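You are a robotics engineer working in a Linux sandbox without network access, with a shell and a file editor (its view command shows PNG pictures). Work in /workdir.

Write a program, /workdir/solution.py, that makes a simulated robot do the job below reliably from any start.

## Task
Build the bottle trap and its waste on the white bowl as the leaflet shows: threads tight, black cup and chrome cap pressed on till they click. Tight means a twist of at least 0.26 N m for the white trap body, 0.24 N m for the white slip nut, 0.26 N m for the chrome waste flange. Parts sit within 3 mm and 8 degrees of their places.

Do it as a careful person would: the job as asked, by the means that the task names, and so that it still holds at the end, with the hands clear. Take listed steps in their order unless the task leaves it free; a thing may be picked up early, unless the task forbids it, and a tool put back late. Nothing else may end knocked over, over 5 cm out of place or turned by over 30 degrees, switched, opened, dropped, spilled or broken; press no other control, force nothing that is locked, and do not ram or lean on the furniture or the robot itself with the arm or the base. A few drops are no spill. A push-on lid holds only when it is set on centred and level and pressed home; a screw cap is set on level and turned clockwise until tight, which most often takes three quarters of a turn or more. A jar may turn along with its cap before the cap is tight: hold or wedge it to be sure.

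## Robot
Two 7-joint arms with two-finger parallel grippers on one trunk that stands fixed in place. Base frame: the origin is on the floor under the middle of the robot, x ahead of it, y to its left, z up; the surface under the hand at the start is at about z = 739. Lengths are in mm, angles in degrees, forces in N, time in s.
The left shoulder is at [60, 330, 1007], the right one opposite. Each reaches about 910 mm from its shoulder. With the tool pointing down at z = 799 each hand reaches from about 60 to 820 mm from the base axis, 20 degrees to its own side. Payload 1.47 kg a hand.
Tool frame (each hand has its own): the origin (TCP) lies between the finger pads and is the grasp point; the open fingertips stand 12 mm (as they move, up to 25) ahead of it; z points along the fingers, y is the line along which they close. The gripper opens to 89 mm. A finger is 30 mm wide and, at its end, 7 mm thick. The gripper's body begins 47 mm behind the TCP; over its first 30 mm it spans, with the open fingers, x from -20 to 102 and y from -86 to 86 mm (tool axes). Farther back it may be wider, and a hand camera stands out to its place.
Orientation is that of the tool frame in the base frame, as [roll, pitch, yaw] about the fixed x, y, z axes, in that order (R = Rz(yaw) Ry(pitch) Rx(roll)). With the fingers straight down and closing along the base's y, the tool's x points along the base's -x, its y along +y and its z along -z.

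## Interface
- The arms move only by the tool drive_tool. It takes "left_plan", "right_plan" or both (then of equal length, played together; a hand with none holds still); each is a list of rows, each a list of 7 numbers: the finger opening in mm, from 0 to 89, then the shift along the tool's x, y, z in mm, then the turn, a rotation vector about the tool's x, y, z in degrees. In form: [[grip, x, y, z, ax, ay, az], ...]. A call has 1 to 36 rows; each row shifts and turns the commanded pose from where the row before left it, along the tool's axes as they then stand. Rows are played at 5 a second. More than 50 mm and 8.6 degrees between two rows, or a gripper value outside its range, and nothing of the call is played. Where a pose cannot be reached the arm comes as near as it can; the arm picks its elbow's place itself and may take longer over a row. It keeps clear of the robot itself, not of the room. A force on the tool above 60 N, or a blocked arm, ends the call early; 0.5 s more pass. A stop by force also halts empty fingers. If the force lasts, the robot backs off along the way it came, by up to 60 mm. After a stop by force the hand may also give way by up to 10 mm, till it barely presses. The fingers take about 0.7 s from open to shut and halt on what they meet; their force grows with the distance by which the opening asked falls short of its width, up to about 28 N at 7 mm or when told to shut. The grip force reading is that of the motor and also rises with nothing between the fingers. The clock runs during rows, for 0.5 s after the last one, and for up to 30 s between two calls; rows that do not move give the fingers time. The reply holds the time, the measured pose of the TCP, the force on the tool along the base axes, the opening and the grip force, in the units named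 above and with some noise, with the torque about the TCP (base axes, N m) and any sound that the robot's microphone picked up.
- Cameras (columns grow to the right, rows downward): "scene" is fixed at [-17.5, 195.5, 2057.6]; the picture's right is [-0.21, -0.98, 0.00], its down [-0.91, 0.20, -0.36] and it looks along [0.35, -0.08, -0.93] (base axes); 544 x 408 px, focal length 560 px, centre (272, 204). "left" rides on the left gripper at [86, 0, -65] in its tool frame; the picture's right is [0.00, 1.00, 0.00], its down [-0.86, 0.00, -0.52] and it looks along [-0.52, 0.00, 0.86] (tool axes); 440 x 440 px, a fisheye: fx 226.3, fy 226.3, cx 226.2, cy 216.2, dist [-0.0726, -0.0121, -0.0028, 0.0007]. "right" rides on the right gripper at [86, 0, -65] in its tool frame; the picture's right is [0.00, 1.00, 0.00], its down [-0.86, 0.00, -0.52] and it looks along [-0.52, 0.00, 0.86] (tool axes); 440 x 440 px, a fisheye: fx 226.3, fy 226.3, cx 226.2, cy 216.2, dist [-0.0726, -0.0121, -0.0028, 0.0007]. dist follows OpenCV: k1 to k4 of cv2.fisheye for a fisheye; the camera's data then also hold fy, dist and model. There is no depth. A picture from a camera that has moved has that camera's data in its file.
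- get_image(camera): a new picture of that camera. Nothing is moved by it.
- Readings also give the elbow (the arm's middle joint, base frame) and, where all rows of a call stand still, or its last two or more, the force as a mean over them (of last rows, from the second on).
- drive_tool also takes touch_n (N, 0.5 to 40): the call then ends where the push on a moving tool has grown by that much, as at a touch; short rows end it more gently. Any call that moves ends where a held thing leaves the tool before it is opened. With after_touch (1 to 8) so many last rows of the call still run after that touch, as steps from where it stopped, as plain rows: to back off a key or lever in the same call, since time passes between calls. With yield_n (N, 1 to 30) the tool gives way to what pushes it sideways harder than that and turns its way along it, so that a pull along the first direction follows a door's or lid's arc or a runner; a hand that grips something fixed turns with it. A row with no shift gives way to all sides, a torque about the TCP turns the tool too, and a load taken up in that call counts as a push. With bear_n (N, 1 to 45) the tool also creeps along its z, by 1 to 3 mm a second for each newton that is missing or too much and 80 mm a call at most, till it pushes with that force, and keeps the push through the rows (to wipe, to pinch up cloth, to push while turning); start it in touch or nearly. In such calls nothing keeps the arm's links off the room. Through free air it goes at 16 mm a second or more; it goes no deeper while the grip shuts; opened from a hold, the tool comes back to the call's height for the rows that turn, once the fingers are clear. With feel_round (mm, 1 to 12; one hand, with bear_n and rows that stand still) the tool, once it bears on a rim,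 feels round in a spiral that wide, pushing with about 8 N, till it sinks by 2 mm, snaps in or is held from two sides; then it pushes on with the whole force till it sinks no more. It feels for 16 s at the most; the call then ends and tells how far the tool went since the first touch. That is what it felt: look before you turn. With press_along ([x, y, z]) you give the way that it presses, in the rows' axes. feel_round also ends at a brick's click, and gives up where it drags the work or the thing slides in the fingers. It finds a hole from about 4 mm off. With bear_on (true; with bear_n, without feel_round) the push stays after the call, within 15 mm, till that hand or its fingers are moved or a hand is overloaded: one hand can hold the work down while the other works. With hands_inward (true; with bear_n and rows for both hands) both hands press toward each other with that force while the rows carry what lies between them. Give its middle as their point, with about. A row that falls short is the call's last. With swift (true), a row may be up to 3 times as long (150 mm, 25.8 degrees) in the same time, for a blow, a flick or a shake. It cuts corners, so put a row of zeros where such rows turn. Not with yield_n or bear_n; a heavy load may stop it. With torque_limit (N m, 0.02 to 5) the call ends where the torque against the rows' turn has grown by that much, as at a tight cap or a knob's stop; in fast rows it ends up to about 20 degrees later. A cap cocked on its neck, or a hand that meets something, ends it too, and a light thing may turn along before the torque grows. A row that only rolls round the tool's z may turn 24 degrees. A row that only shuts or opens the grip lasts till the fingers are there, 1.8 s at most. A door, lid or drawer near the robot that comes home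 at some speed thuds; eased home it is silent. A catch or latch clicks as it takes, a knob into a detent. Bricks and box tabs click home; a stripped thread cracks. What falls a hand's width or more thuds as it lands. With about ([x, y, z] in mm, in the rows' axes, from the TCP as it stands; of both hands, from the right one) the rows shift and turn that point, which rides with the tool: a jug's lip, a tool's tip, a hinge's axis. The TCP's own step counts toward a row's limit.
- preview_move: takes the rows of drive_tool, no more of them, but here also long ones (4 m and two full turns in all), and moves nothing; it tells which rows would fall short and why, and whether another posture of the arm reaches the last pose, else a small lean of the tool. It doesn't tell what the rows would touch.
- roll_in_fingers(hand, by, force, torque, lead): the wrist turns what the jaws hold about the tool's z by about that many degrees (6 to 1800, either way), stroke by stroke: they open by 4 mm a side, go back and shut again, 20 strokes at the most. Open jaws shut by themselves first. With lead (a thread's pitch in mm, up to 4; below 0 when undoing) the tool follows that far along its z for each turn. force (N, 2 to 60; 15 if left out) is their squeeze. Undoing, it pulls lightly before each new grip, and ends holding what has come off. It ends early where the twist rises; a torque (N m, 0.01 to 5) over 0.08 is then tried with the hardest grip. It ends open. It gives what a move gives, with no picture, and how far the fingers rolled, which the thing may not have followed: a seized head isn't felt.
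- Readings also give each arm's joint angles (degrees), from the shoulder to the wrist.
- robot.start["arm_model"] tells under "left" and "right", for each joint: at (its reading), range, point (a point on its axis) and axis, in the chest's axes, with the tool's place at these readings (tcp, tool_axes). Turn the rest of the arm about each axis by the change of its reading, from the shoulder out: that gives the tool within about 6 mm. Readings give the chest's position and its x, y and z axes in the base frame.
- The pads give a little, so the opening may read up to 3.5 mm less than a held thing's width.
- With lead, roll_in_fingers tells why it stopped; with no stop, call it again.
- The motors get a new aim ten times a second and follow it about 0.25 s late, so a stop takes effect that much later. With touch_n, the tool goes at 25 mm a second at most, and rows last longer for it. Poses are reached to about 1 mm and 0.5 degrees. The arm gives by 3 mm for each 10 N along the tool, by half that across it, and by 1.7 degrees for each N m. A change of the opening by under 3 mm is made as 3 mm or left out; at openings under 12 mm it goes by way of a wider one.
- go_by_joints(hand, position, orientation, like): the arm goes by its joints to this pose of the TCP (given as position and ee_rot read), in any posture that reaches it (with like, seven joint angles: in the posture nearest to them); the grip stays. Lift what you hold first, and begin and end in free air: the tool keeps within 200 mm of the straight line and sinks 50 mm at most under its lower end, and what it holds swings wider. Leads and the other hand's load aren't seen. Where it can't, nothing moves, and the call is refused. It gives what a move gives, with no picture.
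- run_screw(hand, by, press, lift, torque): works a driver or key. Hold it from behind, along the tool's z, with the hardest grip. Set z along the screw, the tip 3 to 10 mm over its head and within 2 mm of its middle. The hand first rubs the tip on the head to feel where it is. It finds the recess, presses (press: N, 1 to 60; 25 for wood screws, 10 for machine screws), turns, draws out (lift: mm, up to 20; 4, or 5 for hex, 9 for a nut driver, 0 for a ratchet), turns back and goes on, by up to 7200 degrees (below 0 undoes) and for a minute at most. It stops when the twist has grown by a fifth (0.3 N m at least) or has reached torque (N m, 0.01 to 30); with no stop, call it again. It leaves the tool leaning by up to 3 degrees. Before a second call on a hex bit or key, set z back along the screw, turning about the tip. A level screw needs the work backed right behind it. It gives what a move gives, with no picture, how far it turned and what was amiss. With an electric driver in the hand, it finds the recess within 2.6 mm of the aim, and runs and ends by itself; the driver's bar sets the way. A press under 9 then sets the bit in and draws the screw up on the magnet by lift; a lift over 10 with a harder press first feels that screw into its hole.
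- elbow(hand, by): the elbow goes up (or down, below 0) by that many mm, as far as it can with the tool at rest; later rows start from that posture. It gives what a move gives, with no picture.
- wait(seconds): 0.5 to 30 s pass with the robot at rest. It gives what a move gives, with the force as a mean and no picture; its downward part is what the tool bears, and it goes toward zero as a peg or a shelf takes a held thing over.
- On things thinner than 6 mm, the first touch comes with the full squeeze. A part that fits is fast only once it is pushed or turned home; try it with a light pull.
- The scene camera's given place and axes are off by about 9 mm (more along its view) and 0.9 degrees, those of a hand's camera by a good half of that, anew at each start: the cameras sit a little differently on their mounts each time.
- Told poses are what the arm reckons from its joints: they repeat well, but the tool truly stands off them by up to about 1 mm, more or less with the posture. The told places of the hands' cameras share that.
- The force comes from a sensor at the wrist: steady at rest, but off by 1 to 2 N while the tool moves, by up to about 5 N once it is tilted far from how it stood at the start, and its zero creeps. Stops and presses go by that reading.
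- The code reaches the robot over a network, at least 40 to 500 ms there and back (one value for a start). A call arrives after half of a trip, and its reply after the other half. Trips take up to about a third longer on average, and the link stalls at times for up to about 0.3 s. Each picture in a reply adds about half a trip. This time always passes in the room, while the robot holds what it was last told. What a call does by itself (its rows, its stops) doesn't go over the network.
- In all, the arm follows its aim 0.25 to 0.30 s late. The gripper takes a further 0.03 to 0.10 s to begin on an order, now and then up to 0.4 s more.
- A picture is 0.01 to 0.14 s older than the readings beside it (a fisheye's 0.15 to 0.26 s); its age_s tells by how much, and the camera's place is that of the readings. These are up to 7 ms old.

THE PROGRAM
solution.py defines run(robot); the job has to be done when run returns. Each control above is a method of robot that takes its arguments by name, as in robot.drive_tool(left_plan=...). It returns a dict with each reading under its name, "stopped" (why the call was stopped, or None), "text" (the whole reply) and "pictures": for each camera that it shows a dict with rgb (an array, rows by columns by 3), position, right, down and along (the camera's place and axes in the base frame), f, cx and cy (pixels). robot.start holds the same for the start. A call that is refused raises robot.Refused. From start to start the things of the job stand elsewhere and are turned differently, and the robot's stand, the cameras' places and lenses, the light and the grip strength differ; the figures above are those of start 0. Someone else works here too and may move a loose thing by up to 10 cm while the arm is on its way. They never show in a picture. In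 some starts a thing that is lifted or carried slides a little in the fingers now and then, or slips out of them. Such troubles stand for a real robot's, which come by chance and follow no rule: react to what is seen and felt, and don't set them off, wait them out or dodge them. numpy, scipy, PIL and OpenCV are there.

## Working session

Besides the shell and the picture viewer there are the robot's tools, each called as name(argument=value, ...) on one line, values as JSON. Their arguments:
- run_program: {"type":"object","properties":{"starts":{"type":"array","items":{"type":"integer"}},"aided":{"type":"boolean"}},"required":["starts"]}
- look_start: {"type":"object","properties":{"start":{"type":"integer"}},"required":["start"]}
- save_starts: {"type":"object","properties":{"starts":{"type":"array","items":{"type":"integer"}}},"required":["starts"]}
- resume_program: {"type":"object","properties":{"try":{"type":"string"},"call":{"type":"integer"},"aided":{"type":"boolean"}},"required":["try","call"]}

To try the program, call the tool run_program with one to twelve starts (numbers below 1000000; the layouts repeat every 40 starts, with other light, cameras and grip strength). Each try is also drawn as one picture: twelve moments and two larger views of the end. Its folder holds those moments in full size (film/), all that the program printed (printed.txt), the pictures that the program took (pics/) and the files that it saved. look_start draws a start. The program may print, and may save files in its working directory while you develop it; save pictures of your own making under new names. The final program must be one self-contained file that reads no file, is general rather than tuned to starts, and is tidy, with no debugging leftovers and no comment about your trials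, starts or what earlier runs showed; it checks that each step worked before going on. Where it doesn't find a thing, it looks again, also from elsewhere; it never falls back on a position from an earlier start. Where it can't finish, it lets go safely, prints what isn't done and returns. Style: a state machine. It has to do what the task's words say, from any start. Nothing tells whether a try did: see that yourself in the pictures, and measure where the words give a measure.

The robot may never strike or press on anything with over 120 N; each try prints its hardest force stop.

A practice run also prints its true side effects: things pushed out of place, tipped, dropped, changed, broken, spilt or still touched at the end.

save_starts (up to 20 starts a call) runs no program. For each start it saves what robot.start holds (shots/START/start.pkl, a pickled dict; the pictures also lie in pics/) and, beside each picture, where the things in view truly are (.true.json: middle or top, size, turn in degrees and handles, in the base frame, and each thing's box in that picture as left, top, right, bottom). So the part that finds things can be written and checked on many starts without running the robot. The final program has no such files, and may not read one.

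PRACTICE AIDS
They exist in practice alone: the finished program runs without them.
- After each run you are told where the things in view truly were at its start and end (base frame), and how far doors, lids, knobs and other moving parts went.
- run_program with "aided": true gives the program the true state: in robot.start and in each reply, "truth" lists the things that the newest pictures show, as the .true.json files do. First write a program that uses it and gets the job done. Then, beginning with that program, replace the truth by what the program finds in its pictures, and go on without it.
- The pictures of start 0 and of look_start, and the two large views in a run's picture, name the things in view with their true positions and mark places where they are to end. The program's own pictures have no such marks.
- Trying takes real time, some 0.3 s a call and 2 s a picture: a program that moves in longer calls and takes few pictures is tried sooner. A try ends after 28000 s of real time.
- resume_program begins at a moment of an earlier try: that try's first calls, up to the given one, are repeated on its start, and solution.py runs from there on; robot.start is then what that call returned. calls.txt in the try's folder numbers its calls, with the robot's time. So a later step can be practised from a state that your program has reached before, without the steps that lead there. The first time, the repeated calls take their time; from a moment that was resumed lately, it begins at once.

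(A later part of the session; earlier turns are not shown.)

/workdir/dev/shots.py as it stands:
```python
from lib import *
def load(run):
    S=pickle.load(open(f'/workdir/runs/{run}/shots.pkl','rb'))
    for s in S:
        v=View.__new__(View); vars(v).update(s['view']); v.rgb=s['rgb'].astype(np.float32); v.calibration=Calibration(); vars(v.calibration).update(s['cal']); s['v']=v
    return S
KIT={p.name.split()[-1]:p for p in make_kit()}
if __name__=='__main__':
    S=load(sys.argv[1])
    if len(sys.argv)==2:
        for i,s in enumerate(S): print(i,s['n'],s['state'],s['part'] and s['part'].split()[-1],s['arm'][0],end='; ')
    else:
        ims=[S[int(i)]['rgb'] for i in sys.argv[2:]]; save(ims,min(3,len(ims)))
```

```bash
cd /workdir; cat src/e_kit.py; cat src/h_wrench.py
```

```text
# ----------------------------------------------------------------- the kit

@dataclass(frozen=True)
class Hold:
    """A way to have the fingers on a part, in that part's frame."""
    height: float        # up to which the fingers reach along its axis
    width: float         # the opening at which they are on it
    clear: float         # the opening with which they come and go
    grip: float = 0.0    # the opening that is asked for to hold it
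    depth: float = 7.0   # how far behind their ends its axis crosses them; None: at their foremost corner
    leans: tuple = (0, 10, 20, -10, 30, -20, 45, -45, 60, -60, 75, 86, -75, -86)
    ease: float = 0.0    # by which spread fingers draw in before they push it on
    give: float = 0.025  # by which the pads yield to each newton
    corner: float = 12.0  # how far off the middle of a leaning finger's end its height is taken

    def tool(self, azimuth, lean):
        """The tool's pose; a positive lean lifts the camera."""
        rotation = turn(Z * azimuth) @ DOWN @ turn(Y * lean)
        tip = fingertip(self.width)
        corner = rotation @ [-self.corner * np.sign(lean * (90 - abs(lean))), 0, tip - 3]
        on_axis = corner if self.depth is None else rotation[:, 2] * (tip - self.depth)
        return pose([*-on_axis[:2], self.height - corner[2] + 3 * np.sign(90 - abs(lean))], rotation)


class PalmHold(Hold):
    """The gripper's body lies on a rim that the fingertips would slide off."""

    def tool(self, azimuth, lean):
        rotation = turn(Z * azimuth) @ DOWN @ turn(Y * lean)
        return pose(Z * (self.height + 18 * rotation[2, 0]) + PALM * rotation[:, 2], rotation)


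@dataclass(eq=False)
class Part:
    """A part of the kit. Its frame is at its foot, with z up as it is built in."""
    name: str
    shape: Shape
    tint: tuple             # see View.tints
    tilts: tuple            # at which it can lie about, the most usual first
    holds: tuple = ()       # to carry it
    entry: float = 0.0      # heights above the board: where it meets the stack,
    rest: float = 0.0       # where it comes to rest by itself,
    home: float = 0.0       # and where it belongs
    settles: bool = False   # if it usually gets home by itself
    press: Hold = None      # to press it home,
    forces: tuple = ()      # with these forces in turn
    clicks: bool = False
    twist: Hold = None      # to screw it home,
    torque: float = 0.0     # to this torque at least
    pose: np.ndarray = None  # where it is, if that is known
    turned: float = 0.0     # how far it has been screwed on

    @property
    def middle(self):
        return apply(self.pose, self.shape.middle)

    @property
    def skin(self):
        return apply(self.pose, self.shape.skin)


def lathed(*section):
    return Shape(Lathe(section))


def from_inside(height, grip, lean, ease=0.0):
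    """A soft ring is carried on spread fingers, upright or on their corners."""
    return Hold(height, grip, 0, grip, None, (lean,), ease)


def from_above(height, grip, clear):
    """The fingertips press on a part, and get off it before they leave."""
    return Hold(height, grip, clear, grip, None, (0, 5, 10, 15, 20, 25))


def with_palm(height):
    return PalmHold(height, WIDEST, WIDEST, WIDEST, leans=(0, 2, 4, 7, 10), give=0)


def from_below(height, width):
    """For a part that stands on its head."""
    return Hold(height, width, width + 16, leans=(135, -135, 120, -120))


def wedge_pose(side, lean):
    """The tool's pose on the bowl as the corners of the half open fingers meet its wall from some side."""
    rotation = turn(Z * 180) @ DOWN @ turn(-Y * lean)
    return pose(rotation=turn(Z * side)) @ pose([16, 0, 28] - rotation @ [-14, 0, fingertip(WEDGE_GAP) - 1], rotation)


WEDGE_GAP = 43.0
FULL_FORCE = 60.0
BOARD_HALF = np.array([320.0, 150.0])
BOARD_THICKNESS = 9.0
BOWL_ON_BOARD = 45 * Y
TALLEST = 99.0
THREAD_TURN = 1120.0
HOLDER = lathed((27.5, 0), (35, 0), (35, 10), (27.5, 10))
PEG = lathed((0, 0), (12, 0), (12, 16), (0, 16)).skin + [-115, 79, 0]
OUTLET = Lathe([(0, 22), (16.3, 22), (16.3, 45), (17.6, 45), (17.6, 57.3), (14.4, 57.3), (14, 27), (0, 27)],
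               pose(Z * 38, turn(Y * 90)))
BODY_BARREL = Hold(42, 52.5, 66)
BODY_COLLAR = Hold(20, 52.5, 66)
OUTLET_HOLD = Hold(32.7, 34.4, 56, leans=(40, 45, 30, 20))
CUP_HOLD = Hold(4, 47.6, 70, depth=10, leans=(-78,))


def make_kit():
    """The parts, in the leaflet's order."""
    return [
        Part("white trap bowl", lathed((0, 0), (27.2, 0), (27.1, 43), (25.8, 56), (24.3, 56), (24.1, 3), (0, 3)),
             (0, 0, -0.1), (0,), press=from_above(56, 44, 44), forces=(8,)),
        Part("green bowl seal", lathed((21.1, 0), (22.7, 0), (23.7, 6.7), (25.9, 6.9), (26, 9), (21.2, 9)),
             (-0.62, -0.3, -0.45), (0, 17), (from_inside(2, 19, 0), from_inside(2.5, 31, 45)),
             56, 54.3, 50, False, from_above(9, 41, 26), (12, 20, 30, 40, 48, 54)),
        Part("white trap body",
             Shape(Lathe([(27.6, 0), (29.3, 0), (29.6, 15.3), (26.4, 19), (26, 58.6), (20.9, 64.7), (20.7, 84),
                          (17.2, 84), (16.5, 14), (26.3, 14)]), OUTLET),
             (0, 0, 0.3), (95, -95, 107, -107, 84, -84, 119, -119, 0),
             (Hold(66, 41.5, 62, depth=10), Hold(98, 41.5, 62, depth=10, leans=(100, -100, 115, -115)),
              Hold(17, 59, 74, depth=10, leans=(95, -95, 110, -110, 125, -125))),
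             59, 52, 44.3, twist=Hold(65, 41.5, 54, leans=(0, 10, 20)), torque=0.26),
        Part("grey inlet pipe",
             lathed((14, 0), (16.1, 0), (16, 82.3), (16.3, 82.3), (16.3, 90.3), (16, 90.3), (16, 95), (13.7, 95)),
             (0, 0.03, -0.35), (0, 90, 180), (Hold(75, 31.8, 48, depth=10), from_below(20, 31.8)),
             128.3, 124.5, 98, False, with_palm(95), (20, 28, 36, 44, 52, FULL_FORCE)),
        Part("blue cone washer", lathed((16.7, 0), (19.4, 0), (20.8, 3), (20.9, 9), (16.1, 9)),
             (-0.48, 0.38, -0.15), (0, 20), (from_inside(2, 20, 45, 6),),
             193.3, 191.8, 125.3, True, from_above(9, 36, 48), (9, 14, 22, 32, 42)),
        Part("white slip nut",
             lathed((22.4, 0), (24.6, 0), (24.8, 18.3), (23.6, 20), (16.6, 20), (17.1, 16.7), (21.7, 16.7)),
             (0, 0, 0.2), (0, 17, 90, 180), (Hold(7, 49.5, 64), from_below(15, 49.5)),
             193.3, 126, 118.3, twist=Hold(8, 49.5, 62, leans=(0, 10, 20)), torque=0.24),
        Part("black waste cup",
             lathed((17.2, 0), (19.5, 0), (19.7, 12), (23.9, 18.5), (24.2, 41.3), (26, 41.5), (25.9, 46), (21.4, 46),
                    (20.5, 18), (17, 15)),
             (0, 0.02, -1.3), (0, 80, 180), (Hold(32, 51.2, 66, depth=10), from_below(37, 47.6)),
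             193.3, 176.4, 174.8, False, with_palm(46), (18, 28, 38, 46, 53, FULL_FORCE), clicks=True),
        Part("yellow basin gasket", lathed((26.5, 0), (28.9, 0), (28.9, 11), (20.9, 11), (20.7, 4.5), (26.5, 4.5)),
             (0.2, -1.05, 0.1), (0, 17), (from_inside(3.3, 19, 0), from_inside(3.8, 30.5, 45)),
             220.8, 216.5, 216.5, True, with_palm(11), (6, 9, 14, 20)),
        Part("chrome waste flange",
             lathed((14, 0), (18.8, 0), (19.5, 24.5), (28.5, 24.5), (28.9, 31), (19.8, 32), (17.7, 28.7),
                    (17.3, 3.7), (13.5, 3.5)),
             (0, 0.03, -0.35), (0, 20, 68, 180), (Hold(23, 57.6, 72), from_below(18, 38)),
             227.9, 208, 202.3, twist=Hold(26.1, 57.6, 70, leans=(0, 5, 10, 15, 20), corner=2), torque=0.26),
        Part("teal hair catcher",
             lathed((0, 0), (16.6, 0), (16.8, 20), (14.4, 20), (14.8, 3), (4, 3), (3.8, 44), (0, 44)),
             (-0.88, 0, -0.5), (0, 20, 90, 118), (Hold(31, 8, 26),),
             234, 205.5, 205.5, True, from_above(43.3, 0, 0), (8,)),
        Part("chrome waste cap",
             lathed((4.5, 0), (8.3, 0), (8.3, 11.5), (25.3, 11.8), (25.8, 15.3), (15, 18), (0, 19), (0, 10), (4.5, 10)),
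             (0, 0, 0), (0, 35, 65, 180), (Hold(7, 51.9, 66), from_below(10, 16.6)),
             249.5, 241.3, 239.8, False, from_above(18, 0, 0), (18, 28, 38, 46, 53, FULL_FORCE), clicks=True),
    ]


# ---------------------------------------------------------------- screwing

class Wrench:
    """An arm that turns a part about the stack's axis, stroke by stroke. Angles count clockwise."""

    def __init__(self, pilot, part):
        self.part, self.hold, self.seat = part, part.twist, pilot.bench.on_stack(part.home)
        self.arm = pilot.nearer(pilot.bench.stack[0].middle)
        self.room = Room(pilot.bench, self.arm, [self.hold.clear], [part, *pilot.bench.stack])
        self.way_out = pilot.bench.way_over(part, self.hold)
        self.middle = heading(-self.arm.outward(self.seat[:3, 3]))
        self.lean, self.low, self.high = max(map(self._span, self.hold.leans), key=lambda span: span[2] - span[1])
        if self.high - self.low < 35:
            raise Setback(f"there is no room to turn the {part.name}")
        self.azimuth, self.push, self.zero = self.high, None, 0.0
        pilot.approach(self.arm, self.seat @ self.hold.tool(self.azimuth, self.lean), self.way_out, self.hold.clear)

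    def _span(self, lean):
        """A lean, with the lowest and the highest azimuth between which the hand can turn at it."""
        def possible(azimuth):
            return self.room.cost(self.seat @ self.hold.tool(azimuth, lean), self.way_out) < 12

        ways = [self.middle + sense * np.arange(0, 97 if lean else 145, 8) for sense in (-1, 1)]
        return lean, *([self.middle, *itertools.takewhile(possible, way)][-1] for way in ways)

    def place(self, ahead=0.0):
        """The tool's pose now, or some degrees further on."""
        height = np.interp(self.part.turned + ahead, [0, THREAD_TURN], [self.part.rest - self.part.home, 0])
        return shifted(self.seat, Z * height) @ self.hold.tool(self.azimuth - ahead, self.lean)

    def twist(self):
        """The torque about the axis, in N m."""
        lever = (self.arm.tool[:3, 3] - self.seat[:3, 3]) / 1000
        return (self.arm.read("wrist_torque") + np.cross(lever, self.arm.read("contact_force")))[2] - self.zero

    def descend(self):
        self.arm.reach_in(self.place())

    def change_hold(self, hold):
        self.release()
        self.hold = hold
        self.arm.set_grip(hold.clear)
        self.descend()

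    def release(self):
        if self.push is not None:
            self.arm.bear(0, self.place())
            self.arm.set_grip(self.hold.clear)
            self.push = None

    def go_round(self, azimuth):
        """Takes the open hand round the part to an azimuth."""
        self.release()
        angle = self.azimuth - azimuth
        if abs(angle) > 0.5 and self.lean:
            self.arm.play([self.place(step) for step in self._steps(angle, 8)])
        elif abs(angle) > 0.5:
            self.arm.roll(angle)
        self.azimuth = azimuth

    @staticmethod
    def _steps(angle, rate):
        return np.linspace(0, angle, int(abs(angle) / rate + 1.999))[1:]

    def bear(self, push):
        """Grips the part and bears down on it with some force."""
        if self.push is None:
            self.zero += self.twist()
            self.arm.set_grip(0)
            self.push = 0
            if not self.arm.has(self.hold):
                raise Setback(f"the fingers have missed the {self.part.name}")
        if push != self.push:
            self.arm.move(self.arm.loaded(self.place(), push), 4)
            self.push = push

    def turn(self, angle, push=0, rate=8.0, **guard):
        """Turns the part while bearing down on it; tells if the guard ended that."""
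        while abs(angle) > 1:
            start, end = (self.high, self.low)[::int(np.sign(angle))]
            if (self.azimuth - end) * np.sign(angle) < min(abs(angle), 30):
                self.go_round(start)
            self.bear(push)
            stroke = min(angle, self.azimuth - end, key=abs)
            ending = self.arm.play([self.arm.loaded(self.place(step), push) for step in self._steps(stroke, rate)],
                                   **guard)
            if ending != "done":
                stroke = stroke / 2 + wrap(self.azimuth - heading(self.arm.tool[:3, 1]) + 90 - stroke / 2)
                self.push = 0
            angle, self.azimuth = angle - stroke, self.azimuth - stroke
            self.part.turned = max(self.part.turned + stroke, 0)
            self.part.pose = turned(self.part.pose, turn(-Z * stroke), self.seat[:3, 3])
            if ending == "felt":
                return True
        return False

    def run_on(self, push, beyond):
        """Screws the part on, slowly near the thread's end, till the twist rises or some way beyond that end."""
        drift = 0.006 * self.lean  # of the torque reading, as a leaning hand goes round
        if not self.turn(max(THREAD_TURN - 60 - self.part.turned, 0), push, torque_limit=0.15 + drift):
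            self.turn(max(THREAD_TURN - self.part.turned, 0) + beyond, push, 2.5, torque_limit=0.1 + drift / 2)
        elif self.part.turned < THREAD_TURN / 2:
            self.turn(-self.part.turned - 45, push)
            raise Setback(f"the thread of the {self.part.name} has jammed")

    def nip(self, push, most):
        """Tightens in small steps till the twist is ample or the fingers slip; tells if the part is tight."""
        twists, steady = [0, 0], [0]
        while most > 0 and steady[-1] < self.part.torque + 0.11 and max(steady[:-6], default=0) < self.part.torque + 0.04:
            step = 1.5 if twists[-1] > 0.12 else 3.0
            self.turn(step, push)
            twists.append(self.twist())
            steady.append(min(twists[-2:]))
            most -= step
        return max(steady) > self.part.torque + 0.02
```

```bash
cd /workdir; cat src/f_arm.py; cat dev/mk.sh; cat dev/sub.py
```

```text
# -------------------------------------------------------------------- arms

MOST_GIVE = 38.0


class Setback(Exception):
    """A step didn't work out."""
    weight = 1


class Knock(Setback):
    """An arm has run into something."""
    weight = 3


class Refusal(Setback):
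    """The robot has refused a call, and nothing has moved."""


class Link:
    """The robot's controls, with their latest readings and the number of clicks heard."""

    def __init__(self, robot):
        self.robot, self.readings, self.clicks = robot, robot.start, 0

    def call(self, control, **arguments):
        try:
            reply = getattr(self.robot, control)(**arguments)
        except self.robot.Refused as refusal:
            raise Refusal(f"{control} was refused: {refusal}") from refusal
        if "left_position" in reply:
            self.readings = reply
        self.clicks += any(line.startswith("heard") and ("snap" in line or "click" in line)
                           for line in reply["text"].splitlines())
        return reply


class Kinematics:
    """An arm's joints, for postures with the elbow up."""

    STIFFNESS = np.array([1.5, 1.5, 1.0, 1.0, 1.0, 0.8, 0.8]) * 1e6

    def __init__(self, model, chest):
        self.rest = np.array(model["at"])
        self.low, self.high = np.array(model["range"]).T
        self.points = apply(chest, model["point"])
        self.axes = unit(model["axis"]) @ chest[:3, :3].T
        axes = Rotation.from_matrix(np.transpose(model["tool_axes"])).as_matrix()
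        self.tool = chest @ pose(model["tcp"], axes)
        self.shoulder = self.points[0]

    def forward(self, joints):
        """The tool's pose, and each joint's place and axis."""
        rotation, shift, points, axes = np.eye(3), np.zeros(3), [], []
        for point, axis, angle in zip(self.points, self.axes, joints - self.rest):
            points.append(rotation @ point + shift)
            axes.append(rotation @ axis)
            rotation = rotation @ turn(axis * angle)
            shift = points[-1] - rotation @ point
        return pose(shift, rotation) @ self.tool, np.array(points), np.array(axes)

    def limbs(self, joints):
        """The wrist and the forearm as balls: their centres and radii."""
        tool, points, _ = self.forward(joints)
        centres = np.vstack([apply(tool, np.outer([-190, -220, -250], Z)), np.linspace(points[6], points[5], 4)[1:],
                             np.linspace(points[5], points[3], 9)[1:]])
        return centres, np.where(np.arange(len(centres)) < 3, 46, 62)

    def hull(self, joints):
        """Groups of points that wrap the wrist and the forearm."""
        ball = unit(np.mgrid[-1:2, -1:2, -1:2].reshape(3, -1).T)
        return [centre + radius * ball for centre, radius in zip(*self.limbs(joints))]

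    def give(self, joints, force):
        """The shift and the turn by which the tool yields to a force."""
        tool, points, axes = self.forward(joints)
        levers, along = tool[:3, 3] - points, tool[:3, 2]
        bends = axes * (np.sum(np.cross(levers, force) * axes, axis=1) / self.STIFFNESS)[:, None]
        shift = np.cross(bends, levers).sum(axis=0) + 0.15 * (force + along * (force @ along))
        return shift, np.degrees(bends.sum(axis=0))

    def strain(self, joints, margin=0):
        """How awkward a posture is; infinite near a joint's limit or the trunk, stretched out, or with a low wrist."""
        tool, points, _ = self.forward(joints)
        wrist, rise = points[5] - self.shoulder, points[5, 2] - tool[2, 3]
        spare = min(*joints - self.low, *self.high - joints, abs(joints[5]))
        if min(spare - 8, 642 - norm(wrist), norm(wrist[:2]) - 220, wrist[0] - 146, rise + 30) < margin:
            return np.inf
        excesses = [(norm(wrist) - 560) / 50, (300 - norm(wrist[:2])) / 50, (220 - wrist[0]) / 50,
                    (joints[0] - 45) / 25, abs(joints[4]) / 80, (30 - abs(joints[5])) / 15, 0.7 * (joints[5] < 0),
                    (joints[5] - 100) / 30, abs(joints[6]) / 140]
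        return np.sum(np.maximum(excesses, 0) ** 2)

    def solve(self, target, seed=None):
        """Joint angles for a pose, near a seed if there is one; or None."""
        wrist, sense = apply(target, -247 * Z) - self.shoulder, np.sign(self.axes[0, 2])
        if norm(wrist) > 755:
            return None
        roll = wrap(heading(swing(target[:3, 2], -Z) @ target[:3, 0]) - heading(wrist))
        joints = np.array([sense * heading(wrist), 20, 0, 90, 0, 70, -sense * roll] if seed is None else seed)
        free = [0, 1, 3, 4, 5, 6]
        for _ in range(25):
            tool, points, axes = self.forward(joints)
            error = np.r_[(target[:3, 3] - tool[:3, 3]) / 5, turn_vector(target @ inverse(tool))]
            if norm(error) < 0.05:
                if seed is None:
                    flipped = joints * [1, 1, 1, 1, 1, -1, 1] + [0, 0, 0, 0, 180, 0, 180]
                    seed = joints = min(wrap(joints), wrap(flipped), key=self.strain)
                return joints if self.strain(joints) < np.inf and np.abs(joints - seed).max() < 30 else None
            slopes = np.hstack([np.cross(axes, tool[:3, 3] - points) * np.radians(1) / 5, axes])[free]
            step = np.linalg.solve(slopes @ slopes.T + 1e-3 * np.eye(6), slopes @ error)
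            joints[free] += step * min(1, 25 / np.abs(step).max())
            joints[3] = max(joints[3], 35)
        return None


class Arm:
    """One arm: its readings, the pose that it was last told, what it carries, and its camera."""

    def __init__(self, link, name):
        self.link, self.name = link, name
        start = link.robot.start
        chest = pose(start["chest position"], np.transpose(start["chest axes"]))
        self.kinematics = Kinematics(start["arm_model"][name], chest)
        self.calibration = Calibration()
        self.side = np.sign(self.kinematics.shoulder[1])
        self.home = pose(self.kinematics.shoulder + [300, 110 * self.side, 80], turn(Z * (180 + 20 * self.side)) @ DOWN)
        self.aim, self.grip = self.tool, WIDEST
        self.mate, self.load, self.retreat = None, None, None

    def read(self, what):
        return np.array(self.link.readings[f"{self.name}_{what}"], float)

    @property
    def told_tool(self):
        return pose(self.read("position"), Rotation.from_euler("xyz", self.read("ee_rot"), degrees=True).as_matrix())

    @property
    def tool(self):
        return shifted(self.told_tool, self.calibration.offset)

    @property
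    def joints(self):
        return self.read("joint angles")

    @property
    def gap(self):
        return float(self.read("finger_gap"))

    def hull(self):
        """Groups of points that wrap the hand, the wrist and the forearm."""
        shares = np.mgrid[0:1:5j, 0:1:5j, 0:1:6j].reshape(3, -1).T
        hand = [apply(self.tool, low + shares * (high - low)) for low, high in hand_boxes(self.gap)]
        return hand + self.kinematics.hull(self.joints)

    def has(self, hold):
        return abs(self.gap - hold.width) < 4

    def outward(self, point):
        return unit((point - self.kinematics.shoulder) * [1, 1, 0])

    def _ending(self, reply, is_feeling=False):
        """How a move ended: "done", "felt" at the touch or twist asked for, or "lost" as a thing left the tool."""
        stopped = reply["stopped"] or ""
        short = apart(self.aim, self.tool)[0] if "out of reach" in reply["text"] else 0
        for arm in (self, self.mate) if stopped else (self,) if short else ():
            arm.aim = arm.tool
        if "left the tool" in stopped:
            return "lost"
        if "asked" in stopped or (is_feeling and "its limit" in stopped):
            return "felt"
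        if stopped:
            raise Knock(f"the {self.name} arm was stopped: {stopped}")
        if short > 20:
            raise Setback(f"the {self.name} arm has fallen short")
        return "done"

    def play(self, poses, **guard):
        """Plays one row for each pose, and tells how that ended."""
        for start in range(0, len(poses), 36):
            rows = []
            for target in poses[start:start + 36]:
                step = inverse(self.aim) @ target
                shift, twist = step[:3, 3].round(1), turn_vector(step).round(1)
                rows.append([float(value) for value in (self.grip, *shift, *twist)])
                self.aim = self.aim @ pose(shift, turn(twist))
            reply = self.link.call("drive_tool", **{f"{self.name}_plan": rows}, **guard)
            ending = self._ending(reply, "touch_n" in guard)
            if ending != "done":
                return ending
        return "done"

    def move(self, target, step=30.0, **guard):
        """Moves straight to a pose; tells if the guard ended the move."""
        for _ in range(6):
            distance, angle = apart(self.aim, target)
            count = int(max(distance / step, angle / 8.2)) + 1
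            ending = self.play([between(self.aim, target, (row + 1) / count) for row in range(count)], **guard)
            if ending != "lost":
                return ending == "felt"
        raise Setback(f"the {self.name} arm is stopped again and again")

    def feel(self, target, step=2.2, force=4):
        """Moves slowly toward a pose; tells if it touched something on the way."""
        return self.move(target, step, touch_n=force)

    def reach_in(self, target):
        """Moves slowly to a pose at which the open fingers are round a part."""
        if self.feel(target, 5) and self.feel(target) and apart(self.tool, target)[0] > 3.5:
            raise Setback(f"the {self.name} hand has met something on its way")

    def roll(self, angle):
        count = int(abs(angle) / 23) + 1
        self.play([self.aim @ pose(rotation=turn(Z * angle * (row + 1) / count)) for row in range(count)])

    def back_out(self):
        """Draws the arm back from its work, the way it came."""
        if self.retreat is not None:
            (place, direction), self.retreat = self.retreat, None
            distance = (place - self.aim[:3, 3]) @ direction
            if distance > 1:
                self.move(shifted(self.aim, distance * direction), 14)

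    def swing_to(self, target, joints):
        """Goes to a pose and posture with all joints turning steadily; a wide arc is taken in halves."""
        postures = np.linspace(self.joints, joints, 9)
        poses = np.array([self.kinematics.forward(posture)[0] for posture in postures])
        way = poses[:, :3, 3]
        is_short = np.abs(joints - self.joints).max() < 20
        if norm(way - np.linspace(way[0], way[-1], 9)).max() < 140 and way[:, 2].min() > min(way[::8, 2]) - 35:
            try:
                return self._swing(target, joints)
            except Refusal:
                if is_short:
                    raise
        self.swing_to(poses[4], postures[4])
        return self.swing_to(target, joints)

    def _swing(self, target, joints):
        angles = Rotation.from_matrix(target[:3, :3]).as_euler("xyz", degrees=True)
        for _ in range(3):
            reply = self.link.call("go_by_joints", hand=self.name, orientation=angles.tolist(), like=joints.tolist(),
                                   position=(target[:3, 3] - self.calibration.offset).tolist())
            self.aim = target
            if self._ending(reply) != "lost" and np.abs(joints - self.joints).max() < 30:
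                return
        raise Setback(f"the {self.name} arm doesn't take the posture that it is told")

    def loaded(self, target, push, against=Z):
        """The aim that keeps the tool at a pose while it pushes against some direction."""
        shift, bend = self.kinematics.give(self.joints, against)
        push = min(push, MOST_GIVE / norm(shift))
        return pose(target[:3, 3] - push * shift, turn(-push * bend) @ target[:3, :3])

    def bear(self, push, tool):
        """Pushes down from where it is, keeping over a pose; returns the force that it meets."""
        self.move(self.loaded(pose([*tool[:2, 3], self.tool[2, 3]], tool[:3, :3]), push), 4)
        if push >= FULL_FORCE and self.read("contact_force")[2] < 43:
            along = unit(self.aim[:3, 3] - self.tool[:3, 3]) @ self.aim[:3, :3]
            self.play([self.aim] * 4, bear_n=45, press_along=along.tolist())
        return self.read("contact_force")[2]

        if opening != self.grip:
            self.grip = opening
            self.move(self.aim)

    def settle(self):
        """Lets the unloaded arm come to rest; later moves are reckoned from where it then stands."""
        self.link.call("wait", seconds=0.5)
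        self.aim = self.tool

    def look(self):
        self.settle()
        picture = self.link.call("get_image", camera=self.name)["pictures"][self.name]
        return View(picture, self.told_tool, self.gap, self.calibration)


# mk.sh STOP_AT DEV_SETBACKS REAL_LIMIT  (no args: the clean program)
cd /workdir; cat src/*.py > solution.py
if [ -n "$1" ]; then cat dev/wrap.py >> solution.py; echo "STOP_AT,DEV_SETBACKS,REAL_LIMIT=$1,$2,$3" >> solution.py; fi
python3 -m py_compile solution.py && rm -rf __pycache__
def sub(f,a,b,n=1):
    f='/workdir/src/'+f if '/' not in f else f
    s=open(f).read(); assert a in s,(f,a); open(f,'w').write(s.replace(a,b) if n==0 else s.replace(a,b,n))
def cut(f,a,b,new):
    "replaces from a up to (not including) b"
    f='/workdir/src/'+f
    s=open(f).read(); i=s.index(a); j=s.index(b,i+1) if b else len(s); open(f,'w').write(s[:i]+new+s[j:])
```

```bash
cd /workdir; sed -n 298,350p src/i_build.py; cat src/g_plan.py
```

```text
        back = Destination(State.SET_DOWN, [load.origin], Z * STAND_OFF)
        destinations = [*self.resting_places(load.origin)][::-1 if load.slack else 1] + [back]
        place = self.carry(destinations, STAND_OFF + load.slack) @ inverse(load.grasp)
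        held = arm.aim @ load.in_tool
        tool = pose(place[:3, 3], swing(held[:3, 2], place[:3, 2]) @ held[:3, :3]) @ inverse(load.in_tool)
        arm.move(shifted(tool, Z * (22 + load.slack)), 14)
        for _ in range(2):
            if not arm.feel(shifted(tool, -Z * 4)) or arm.tool[2, 3] < tool[2, 3] + 4 + load.slack:
                self.let_go()
                return State.CHOOSE
        load.slack += self.part.shape.extent / 2
        raise Setback(f"something is under the {self.part.name}")

    # Building it in

    def set_on(self):
        """Lines the part up with the stack by sight, lowers it by touch and lets go."""
        arm, part, load, support = self.arm, self.part, self.arm.load, self.bench.highest
        self.carry([self.destination], part.entry + HOVER - part.rest)
        for _ in range(3):
            view = arm.look()
            self.see_load(view)
            held = arm.tool @ load.in_tool
            seen, score = fit_pose(support.shape, [view], support.pose, (0.7, 0.7, 0.3, 0, 0, 0), 4,
                                   [(part.shape, held), *self.hiders(support)])
            if score > LIKELY:
                support.pose[:2, 3] = seen[:2, 3]
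            elif 0 < score < 0.3 - 0.02 * self.setbacks:
                raise Setback(f"the {support.name} is no longer seen at its place")
            lined_up = pose(self.bench.on_stack(part.entry + HOVER)[:3, 3], upright(held))
            if max(apart(held, lined_up)) < 2.5:
                break
            arm.move(lined_up @ inverse(load.in_tool), 10)
        arm.move(shifted(lined_up, Z * (4 - HOVER)) @ inverse(load.in_tool), 6)
        self.lower()
        if part.press and part.home < part.rest:
            arm.set_grip(load.hold.grip - load.hold.ease)
            tool = arm.aim
            arm.bear(14, tool)
            arm.bear(0, tool)
        self.is_on_stack, part.turned = True, 0.0
        self.let_go()
        if part.settles:
            return State.CHECK
        return State.PRESS if part.press else State.SCREW

    def lower(self):
        """Lowers the load to its rest; where it catches, pecks round that place."""
        arm, part = self.arm, self.part
        centre, lowest, misses = arm.aim, np.inf, 0
        floor = self.bench.level + arm.aim[2, 3] - (arm.aim @ arm.load.in_tool)[2, 3]
        while misses < len(PECKS):
            x, y, _ = centre[:3, 3] + PECKS[misses]
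# ---------------------------------------------------------------- planning

TABLE = 739.0
FARTHEST = 680.0
STAND_OFF = 48.0
AZIMUTHS = range(0, 360, 15)


@dataclass
class Load:
    """A part in the fingers."""
    part: Part
    hold: Hold
    origin: np.ndarray   # the part's pose before it was taken
    grasp: np.ndarray    # the tool's pose on the part, as planned
    in_tool: np.ndarray  # the part's pose on the tool, as measured
    slack: float = 0.0   # how far it may hang below that


class Bench:
    """What is known of the work place."""

    def __init__(self):
        self.kit = make_kit()
        self.stack = self.kit[:1]
        self.level = TABLE + BOARD_THICKNESS
        self.board = None
        self.leaflet, self.peg = np.zeros((2, 1, 3))

    @property
    def loose(self):
        return self.kit[len(self.stack):]

    @property
    def highest(self):
        return max(self.stack, key=lambda part: part.home + part.shape.height)

    def placed(self, but):
        """The parts whose poses are known, except for some."""
        return [part for part in self.kit if part.pose is not None and part not in but]

    def on_stack(self, height, yaw=0.0):
        """The pose on the stack's axis at a height above the board."""
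        return pose([*self.highest.pose[:2, 3], self.level + height], turn(Z * yaw))

    def way_over(self, part, hold):
        """The shift that takes the fingertips from a hold on a built-in part to above the stack."""
        top = max(part.rest + part.shape.height, self.highest.home + self.highest.shape.height)
        return Z * (top + 28 - part.home - hold.height)

    def way_aside(self, part):
        """The least level shift that takes a loose part out from under the stack."""
        overhang = cKDTree(np.vstack([built.skin for built in self.stack])[:, :2])
        others = cKDTree(np.vstack([self.peg, self.leaflet, *(other.skin for other in self.placed(but=[part]))]))

        def room(shift):
            return min(overhang.query((part.skin + shift)[:, :2])[0].min(), others.query(part.skin + shift)[0].min())

        if overhang.query(part.skin[:, :2])[0].min() > 8:
            return np.zeros(3)
        shifts = [distance * turn(Z * azimuth)[:, 0] for distance in range(0, 50, 7) for azimuth in AZIMUTHS]
        return max(shifts, key=lambda shift: min(room(shift), 10) - 0.05 * norm(shift))

    def floor(self, points):
        """The height of the board or the table under some points."""
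        if self.board is None:
            return self.level
        on_board = np.all(np.abs(apply(inverse(self.board), points)[..., :2]) < BOARD_HALF, axis=-1)
        return self.level - BOARD_THICKNESS * ~on_board

    def sites(self, parts):
        """The places that the leaflet and some parts take up."""
        sheet = self.leaflet[self.leaflet[:, 2] > self.level + 45]
        return [*sheet[::3], *(part.middle for part in parts if part.pose is not None)]

    def free_spots(self, part, near):
        """Places on the board with room for a part, the best first."""
        reach = BOARD_HALF - 55
        spots = apply(self.board, np.mgrid[-reach[0]:reach[0]:15, -reach[1]:reach[1] - 30:15, 0:1].reshape(3, -1).T)
        others = self.placed(but=[part])
        room = cKDTree(np.vstack([self.peg, *(other.skin for other in others)])[:, :2]).query(spots[:, :2])[0]
        bulky = [other.middle for other in others if other in self.stack or not other.shape.is_round]
        merit = (np.minimum(room, 80) + np.minimum(cKDTree(bulky).query(spots)[0], 180)
                 - 0.05 * norm(spots - near) - 0.1 * np.abs(spots[:, 0] - 480))
        chosen = []
        for spot in spots[np.argsort(-merit)]:
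            if len(chosen) < 4 and all(norm(spot - other) > 50 for other in chosen):
                chosen.append(spot)
        return chosen


class Room:
    """The free space for one arm, with the fingers at some openings.

    The fingers and the load may touch the parts that are worked on.
    """

    def __init__(self, bench, arm, gaps, work=(), gone=(), obstacles=()):
        self.bench, self.arm = bench, arm
        self.boxes = np.concatenate([hand_boxes(gap) for gap in gaps])
        self.is_finger = self.boxes[:, 1, 2] > 0
        self.corners = np.array([list(itertools.product(*box.T)) for box in self.boxes])
        placed = bench.placed(but=gone)
        self.work = np.concatenate([np.empty((0, 3))] + [part.skin for part in placed if part in work])
        others = [part.skin for part in placed if part not in work]
        self.things = cKDTree(np.concatenate([bench.leaflet, bench.peg, *others, *obstacles]))

    @staticmethod
    def _distance(boxes, points):
        points = points[np.all((points > boxes.min(axis=(0, 1)) - 30) & (points < boxes.max(axis=(0, 1)) + 30), axis=1)]
        outside = np.maximum(np.maximum(boxes[:, :1] - points, points - boxes[:, 1:]), 0)
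        return np.sqrt(np.einsum("ijk,ijk->ij", outside, outside).min(initial=900))

    def _load_at(self, tool):
        load = self.arm.load
        if load is None:
            return np.empty((0, 3))
        points = apply(tool @ load.in_tool, load.part.shape.skin[::3])
        points[::2] -= Z * load.slack
        return points

    def clearance(self, tool, joints):
        """How far arm, hand and load keep from everything; no more than 30 mm is told."""
        limbs, radii = self.arm.kinematics.limbs(joints)
        corners, load = apply(tool, self.corners), self._load_at(tool)
        heights = (corners[..., 2] - self.bench.floor(corners)).min(axis=1)
        return min(self._distance(self.boxes, apply(inverse(tool), self.things.data)),
                   8 * self._distance(self.boxes[~self.is_finger], apply(inverse(tool), self.work)),
                   np.where(self.is_finger, 12 * (heights + 2.5), heights).min(),
                   np.min(np.minimum(self.things.query(limbs)[0], limbs[:, 2] - self.bench.level) - radii),
                   self.things.query(load, distance_upper_bound=30)[0].min(initial=30))

    def headroom(self, tool):
        """How far hand and load are above the tallest of the loose parts."""
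        points = np.vstack([*apply(tool, self.corners), self._load_at(tool)])
        return points[:, 2].min() - self.bench.level - TALLEST

    def cost(self, tool, way_out=np.zeros(3)):
        """How bad it is to work at a pose that is reached and left along a shift; infinite if it can't be done."""
        joints, strain, clearance = None, 0, np.inf
        for share in np.linspace(0, 1, int(norm(way_out) / 40 + 1.9)):
            there = shifted(tool, share * way_out)
            joints = self.arm.kinematics.solve(there, joints)
            if joints is None or (clearance := min(clearance, self.clearance(there, joints))) < 3:
                return np.inf
            strain = max(strain, self.arm.kinematics.strain(joints, 4))
        travel, slant = np.abs(joints - self.arm.joints).max(), tool[2, 1]
        return strain + (max(0, 25 - clearance) / 10) ** 2 + (4 * slant) ** 2 + travel / 300

    def exits(self, tool, joints):
        """Places in free air that straight moves join to a pose: the distance, the pose and the joints of each."""
        back = -self.arm.outward(tool[:3, 3])
        overhead = tool[:3, 3] + 80 * Z
        away = unit((overhead - self.things.data[self.things.query(overhead)[1]]) * [1, 1, 0])
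        directions = unit([Z, Z + back, Z + away, -tool[:3, 2], Z - back, back, Z])
        margins = np.minimum(self.clearance(tool, joints) - 2, [8, 8, 8, 8, 8, 8, 4])
        for detour, (direction, least) in enumerate(zip(directions, margins)):
            posture, wanted = joints, 20 * bool(detour)
            for distance in range(0, 321, 20):
                there = shifted(tool, distance * direction)
                posture = self.arm.kinematics.solve(there, posture) if distance else joints
                if posture is None or (clearance := self.clearance(there, posture)) < least:
                    break
                if distance >= wanted and clearance > 18 and self.headroom(there) > 10:
                    yield distance + 15 * detour, there, posture
                    wanted = distance + 60

    def can_swing(self, start, end, margin, headroom):
        """If the way from one posture to another is clear, with all joints turning steadily."""
        forward = self.arm.kinematics.forward
        a, b = forward(start)[0][:3, 3], forward(end)[0][:3, 3]
        count = int(norm(a - b) / 20 + np.abs(end - start).max() / 7) + 2
        for share in sorted(np.linspace(0, 1, count + 1), key=lambda share: abs(share - 0.5)):
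            joints = start + share * (end - start)
            tool = forward(joints)[0]
            if (tool[0, 3] > max(a[0] + 40, b[0] + 40, FARTHEST) or self.headroom(tool) < headroom
                    or self.clearance(tool, joints) < margin):
                return False
        return True


class Pilot:
    """Takes the arms to their places and to viewpoints, round everything that is known."""

    def __init__(self, link, bench):
        self.bench = bench
        self.arms = left, right = [Arm(link, name) for name in HANDS]
        left.mate, right.mate = right, left
        self.random, self.variety = np.random.default_rng(0), 0.0

    def nearer(self, point):
        return min(self.arms, key=lambda arm: norm(point - arm.kinematics.shoulder))

    def best(self, room, poses, way_out=np.zeros(3), back=0):
        """The least cost among poses that are left by a shift or backward, and that pose.

        After a setback, chance has a say.
        """
        options = [(room.cost(tool, way_out - back * tool[:3, 2]) + self.variety * self.random.random(), tool)
                   for tool in poses]
        for cost, tool in sorted(options, key=first):
            stand_off = shifted(tool, way_out - back * tool[:3, 2])
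            joints = room.arm.kinematics.solve(stand_off) if cost < np.inf else None
            if joints is not None and any(room.exits(stand_off, joints)):
                return cost, tool
        return np.inf, None

    def choose(self, purpose, *arguments, **options):
        cost, tool = self.best(*arguments, **options)
        if cost == np.inf:
            raise Setback(f"there is no way to {purpose}")
        return tool

    def go(self, arm, target, opening=None, alone=True):
        """Takes an arm to a pose in free air, where it arrives with some opening."""
        if alone:
            self.park(arm.mate)
        arm.back_out()
        gaps = arm.gap, arm.gap if opening is None else opening
        leaving, both, arriving = (Room(self.bench, arm, some, obstacles=arm.mate.hull())
                                   for some in (gaps[:1], gaps, gaps[1:]))
        goal = arm.kinematics.solve(target)
        if goal is None:
            raise Setback(f"the {arm.name} arm doesn't reach there")
        if apart(arm.tool, target)[0] < 160 and both.can_swing(arm.joints, goal, 12, -TALLEST):
            stops = [(target, goal)]
        else:
            (way_up, _), *stops = self._route(both, leaving.exits(arm.aim, arm.joints), arriving.exits(target, goal))
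            if apart(arm.aim, way_up)[0] > 1:
                arm.move(way_up)
        arm.set_grip(arm.grip if opening is None else opening)
        for there, joints in stops:
            if np.abs(joints - arm.joints).max() > 3:
                arm.swing_to(there, joints)
        if max(apart(arm.aim, target)) > 0.3:
            arm.move(target, 16)

    @staticmethod
    def _route(room, starts, ends):
        """Poses and postures from one of some places to one of others, by way of the arm's home if need be."""
        home = 0, room.arm.home, room.arm.kinematics.solve(room.arm.home)
        clear = {}

        def is_clear(a, b):
            if (id(a), id(b)) not in clear:
                clear[id(a), id(b)] = room.can_swing(a[2], b[2], 15, 0)
            return clear[id(a), id(b)]

        pairs = sorted(itertools.product(starts, ends), key=lambda pair: pair[0][0] + pair[1][0])
        for route in pairs + [(start, home, end) for start, end in pairs]:
            if all(map(is_clear, route, route[1:])):
                return [stop[1:] for stop in route]
        raise Setback(f"there is no clear way for the {room.arm.name} arm")

    def approach(self, arm, tool, way_out, opening=None, alone=True):
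        """Takes an arm to a stand-off from its work, to which it will also draw back."""
        self.go(arm, shifted(tool, way_out), opening, alone)
        arm.retreat = tool[:3, 3] + way_out, unit(way_out)

    def park(self, arm):
        if apart(arm.tool, arm.home)[0] > 20:
            self.go(arm, arm.home, alone=False)

    def look_at(self, arm, point, distance, views=()):
        """A view of a point from about some distance before the TCP, from another side than the views so far."""
        outward = arm.outward(point)
        room, options = Room(self.bench, arm, [arm.gap]), []
        stack = cKDTree(np.vstack([part.skin for part in self.bench.stack]))

        def is_useful(tool, parallax):
            sight = apply(tool, CAMERA) - point
            leeway = stack.query(point + np.linspace(50 * unit(sight), sight, 20))[0].min()
            return leeway > 16 - 5 * self.variety and all(angle_between(sight, view.eye - point) > parallax
                                                          for view in views)

        for further, lean in itertools.product((0, 50, 110, 180), (0, 15, -15, 30, -30, 45, 60)):
            penalty = further / 50 + abs(lean) / 25
            if penalty < min(options, key=first, default=[np.inf])[0]:
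                rotations = [turn(np.cross(outward, Z) * lean) @ turn(Z * yaw) @ DOWN for yaw in AZIMUTHS[::2]]
                poses = [pose(point - rotation[:, 2] * (distance + further), rotation) for rotation in rotations]
                wanted = (75 - 20 * self.variety) * np.arctan2(CAMERA[0], distance + further - CAMERA[2])
                cost, tool = self.best(room, [tool for tool in poses if is_useful(tool, wanted)])
                options.append((cost + penalty, tool))
        cost, tool = min(options, key=first)
        if cost == np.inf:
            raise Setback("there is no viewpoint within reach")
        self.go(arm, tool)
        return arm.look()

    def look_down(self, arm, eyes):
        """Views straight down, from as near to each of some places as the camera gets."""
        views = []
        for eye in eyes:
            room, outward = Room(self.bench, arm, [0]), arm.outward(eye)
            rotations = [turn(Z * (heading(outward) + 180 + yaw)) @ DOWN @ turn(Y * lean)
                         for yaw, lean in ((0, 31), (0, 15), (50, 20), (-50, 20), (140, 15), (-140, 15))]
            for shift in (0, 60 * outward, -60 * outward, 80 * Z, -130 * outward, 130 * outward):
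                cost, tool = self.best(room, [pose(eye + shift - rotation @ CAMERA, rotation) for rotation in rotations])
                if cost < 4:
                    self.go(arm, tool, 0)
                    views.append(arm.look())
                    break
        return views
```

```bash
cd /workdir; cat dev/wrap.py; cat dev/rs.py; cat dev/seg.sh; ls runs | tail -30
```

```text
# ================= DEV WRAPPER =================
import os,re,sys,time,pickle,traceback
np.set_printoptions(precision=1,suppress=True,linewidth=200)
_STD=('time_s','left_','right_','chest','left joints','right joints')
class Stop(Exception): pass
class Rec:
    def __init__(s,robot):
        s.r=robot; s.Refused=robot.Refused; s.start=robot.start; s.T={}; s.n=0; s.t=0; s.t0=time.time()
        for t in robot.start.get('truth') or []: s.T[t['name']]=t
    def __getattr__(s,k):
        def f(**kw):
            if time.time()-s.t0>REAL_LIMIT: raise Stop('real time')
            r=getattr(s.r,k)(**kw); s.n+=1; s.t=r.get('time_s',s.t)
            for t in r.get('truth') or []: s.T[t['name']]=t
            ex=[l[:100] for l in r['text'].split('\n') if not l.startswith(_STD) and l!='taken' and 'stops so far' not in l]
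            h=kw.get('hand') or ('left' if 'left_plan' in kw else 'right' if 'right_plan' in kw else None)
            if h:
                rows=kw.get(h+'_plan'); g=lambda w:np.array(r[h+'_'+w]); fr=sys._getframe(2); names=[]
                while fr and len(names)<2:
                    if fr.f_code.co_name not in('play','move','_swing','swing_to','w','feel','<lambda>'): names.append(fr.f_code.co_name)
                    fr=fr.f_back
                print('    .',s.n,'%.0fs'%s.t,h[0],'<'.join(names),len(rows) if rows else 'J',g('position'),'F',g('contact_force'),'Tz %.2f'%g('wrist_torque')[2],'g',r[h+'_finger_gap'],'' if rows else 'dq%.0f'%np.abs(g('joint angles')-kw['like']).max(),'j3=%.0f'%g('joint angles')[2],*[e.replace('the force on the tool changed by as much as was asked','TOUCH').split(';')[0] for e in ex])
            elif ex and k!='wait' or any('heard' in e for e in ex): print('    .',s.n,k,ex)
            return r
        return f
def _short(p): return p.name.split()[-1] if p else '-'
def snapshot(B,state,rec):
    import copy
    k=B.bench.kit; ix=lambda p:p and k.index(p); d=B.destination
    return copy.deepcopy(dict(state=state,n=rec.n,t=rec.t,bench={a:getattr(B.bench,a) for a in('level','board','leaflet','peg')},stack=len(B.bench.stack),parts=[(p.pose,p.turned) for p in k],
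      arms=[dict(cal=vars(a.calibration),aim=a.aim,grip=a.grip,retreat=a.retreat,load=a.load and dict(vars(a.load),part=ix(a.load.part),hold=a.load.part.holds.index(a.load.hold))) for a in B.pilot.arms],
      arm=B.pilot.arms.index(B.arm),part=ix(B.part),own={a:getattr(B,a) for a in('setbacks','attempts','surveys','is_on_stack')},clicks=B.link.clicks,dest=d and (d[0].name,*d[1:])))
def restore(B,s,rec):
    k=B.bench.kit; vars(B.bench).update(s['bench']); B.bench.stack=k[:s['stack']]; vars(B).update(s['own']); rec.n=s['n']; rec.t=s['t']
    for p,(w,t) in zip(k,s['parts']): p.pose,p.turned=w,t
    for a,d in zip(B.pilot.arms,s['arms']):
        vars(a.calibration).update(d['cal']); a.aim=a.tool if d['aim'] is None else d['aim']; a.grip=a.gap if d['grip'] is None else d['grip']; a.retreat=d['retreat']; l=d['load']
        a.load=l and Load(**dict(l,part=k[l['part']],hold=k[l['part']].holds[l['hold']]))
    B.arm=B.pilot.arms[s['arm']]; B.part=s['part'] and k[s['part']]; B.link.clicks=s['clicks']; B.pilot.variety=.5*B.setbacks
    if s['dest']: B.destination=Destination(State[s['dest'][0]],*s['dest'][1:])
    B.calibrate=lambda:(EXPERIMENT(B,rec),State[s['state'].upper()])[1]
RESUME=[]
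def EXPERIMENT(B,rec): pass
def run(robot):
    out=sys.stdout; sys.stdout=open('log.txt','w',buffering=1); rec=Rec(robot); B=Builder(rec); notes=[]; shots=[]; snaps=[]; G=globals()
    if robot.start['time_s']>0: restore(B,min(RESUME,key=lambda s:abs(s['t']-robot.start['time_s'])),rec)
    def tru(p,W=None):
        t=rec.T.get(p.name); b=rec.T.get('white trap bowl')
        if not t: return ''
        s='true '+str(t['centre'])+' z%.0f yaw%.0f t%d'%(t['foot_top_z'][0]-B.bench.level,t['yaw'],t['tilt'])
        if W is not None: s+=' err '+str(apply(W,p.shape.middle+X*14*(p is B.body))-t['centre'])+' t%.1f yaw%.0f'%(tilt_of(W),heading(W[:3,0]))
        if p in(B.body,B.nut) and b: s+=' bowl yaw%.0f t%d body yaw%.0f'%(b['yaw'],b['tilt'],rec.T[B.body.name]['yaw'])
        return s
    def spy(owner,name,say):
        f=owner[name] if isinstance(owner,dict) else getattr(owner,name)
        def w(*a,**k):
            r=f(*a,**k)
            try: say(r,*a)
            except Exception as e: print('   spyerr',name,e)
            return r
        owner.__setitem__(name,w) if isinstance(owner,dict) else setattr(owner,name,w)
    def look(v,a):
        shots.append(dict(n=rec.n,state=B.state,part=B.part and B.part.name,arm=a.name,rgb=v.rgb.astype(np.uint8),view={k:x for k,x in vars(v).items() if k not in('rgb','calibration')},cal=vars(a.calibration),T=dict(rec.T),gap=a.gap,load=a.load and a.load.in_tool.copy(),poses={p.name:None if p.pose is None else p.pose.copy() for p in B.bench.kit},level=B.bench.level))
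    spy(Arm,'look',look)
    def fit(r,p,*a):
        fr=sys._getframe(2); c=fr.f_code.co_name
        if c=='<genexpr>': c=fr.f_back.f_code.co_name
        if c in('see_load','is_at','find_on_stack','see_outlet'): print('   fit',c,_short(p),'%.2f'%r[0],'moved',r[1][:3,3]-a[1][:3,3],tru(p,r[1]))
    spy(G,'rated_fit',fit)
    spy(G,'refine',lambda r,p,*a:sys._getframe(2).f_code.co_name!='sightings' and print('   refine',_short(p),'%.2f'%r[0],tru(p,r[1])))
    spy(G,'fit_pose',lambda r,sh,v,g,*a:sys._getframe(2).f_code.co_name in('set_on','see_stack') and print('   support %.2f'%r[1],r[0][:3,3]-g[:3,3],tru(B.bench.highest,r[0])))
    spy(G,'fit_mount',lambda r,b,v,*a:print('   mount %.2f'%r[0],v[0].calibration.mount[:3,3],turn_vector(v[0].calibration.mount),tru(b,pose(r[1]))))
    spy(G,'find_board',lambda r,*a:print('   board',r[:3,3],heading(r[:3,0]),rec.T.get('trap parts board')))
    spy(G,'find_leaflet',lambda r,*a:print('   leaflet',r.mean(0),heading(r[-1]-r[28]),norm(r[-1]-r[28]),rec.T.get('trap leaflet')))
    spy(G,'find_parts',lambda r,parts,*a:[print('   found' if p in r else '   MISSING',_short(p),tru(p,r.get(p)) or p in r and (r[p][:3,3],tilt_of(r[p]))) for p in parts])
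    spy(G,'find_outlet',lambda r,*a:print('   outlet %.2f yaw %.0f'%r,tru(B.body)))
    spy(Wrench,'__init__',lambda r,w,*a:print('   wrench',w.arm.name,w.lean,w.low,w.high))
    spy(Wrench,'twist',lambda r,w:print('   twist %.2f turned %.0f'%(r,w.part.turned)))
    spy(B,'press_home',lambda r,p,*a:print('   pressed',_short(p),'%.1f'%r,'clicks',B.link.clicks))
    for st in State:
        def w(name=st.name.lower(),f=getattr(B,st.name.lower())):
            snaps.append(snapshot(B,name,rec)); B.state=name; print('==',name,_short(B.part),rec.n,'%.0fs'%rec.t,'real %.0f'%(time.time()-rec.t0))
            if name=='choose' and len(B.bench.stack)>=STOP_AT: raise Stop('stop at')
            try: r=f()
            except Setback as e:
                notes.append(f'{name}({_short(B.part)})@{rec.n}: {e}'[:150])
                if len(notes)>=DEV_SETBACKS: print(e); raise Stop('setbacks')
                raise
            if name=='grasp' and B.arm.load: l=B.arm.load; print('   load',B.arm.name,'lean %.0f'%(angle_between(l.grasp[:3,2],-Z)*np.sign(l.grasp[2,0])),r)
            return r
        setattr(B,st.name.lower(),w)
    end='END'
    try: B.run()
    except Stop as e: end=str(e)
    except Exception: traceback.print_exc(file=sys.stdout); end='CRASH '+traceback.format_exc()[-300:]
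    pickle.dump(shots,open('shots.pkl','wb')); pickle.dump(snaps,open('snaps.pkl','wb'))
    msg=f'{end} built {len(B.bench.stack)-1} t={rec.t:.0f} real={time.time()-rec.t0:.0f} '+' | '.join(notes); print('RESULT',msg); sys.stdout=out; print(msg)
# rs.py RUN:CALL[:state] ... : appends the states to resume from to solution.py
from shots import *
import base64,zlib,re,mock
out=[]
for a in sys.argv[1:]:
    run,n,*st=a.split(':'); n=int(n); f=f'/workdir/runs/{run}/snaps.pkl'
    if os.path.exists(f): s=next(s for s in pickle.load(open(f,'rb')) if s['n']==n and s['state']!='calibrate')
    else:
        S=load(run); m=next(m for l in open(f'/workdir/runs/{run}/log.txt') if (m:=re.match(r'== (\w+) (\S+) (\d+) (\d+)s',l)) and int(m[3])==n)
        nx=next((s for s in S if s['n']>n),S[-1]); M=mock.Mock(int(run.split('start')[1])%40); kit=make_kit(); lv=nx['level']; bd=shifted(M.board,Z*(lv-M.board[2,3]))
        k=list(KIT).index(m[2]); P=[nx['poses'][p.name] for p in kit]; stack=k+(m[1]=='choose')
        if m[1]=='screw' and k==2:
            last=[s for s in S if s['n']<n][-1]; P[2]=pose([*P[1][:2,3],lv+52],turn(Z*last['T'][kit[2].name]['yaw']))
        s=dict(state=m[1],n=n,t=int(m[4]),bench=dict(level=lv,board=bd,leaflet=M.leaf,peg=apply(bd,PEG)),stack=stack,parts=[(p,0.) for p in P],
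          arms=[dict(cal=[s for s in S if s['arm']==h][-1]['cal'],aim=None,grip=None,retreat=None,load=None) for h in HANDS],arm=HANDS.index([s for s in S if s['n']<=n][-1]['arm']),part=k,
          own=dict(setbacks=0,attempts=0,surveys=0,is_on_stack=m[1]!='choose'),clicks=0,dest=None)
    if st: s['state']=st[0]
    out.append(s); print(run,s['state'],s['t'])
open('/workdir/solution.py','a').write('import base64,zlib\nRESUME=pickle.loads(zlib.decompress(base64.b64decode(%r)))\n'%base64.b64encode(zlib.compress(pickle.dumps(out))))
# seg.sh RUN from to
awk -v a="$2" -v b="$3" '/^==/{n=$4} /^    \./{n=$2} n>=a && n<=b' /workdir/runs/$1/log.txt | sed -e 's/stopped in row/row/; s/([a-z]* hand)//; s/ j3=-\?[0-9]*//; s/  */ /g' | cut -c1-${4:-150}
039_start1045
040_start1007
040_start1010
040_start1011
040_start1012
040_start1014
040_start1016
040_start1017
040_start1019
040_start1034
040_start1036
040_start1037
040_start1039
041_start1019
042_start1019
043_start1017
044_start1020
044_start1021
044_start1023
044_start1025
044_start1026
044_start1027
044_start1029
044_start1038
044_start1049
044_start1057
044_start1059
044_start1075
045_start1075
046_start1075
```

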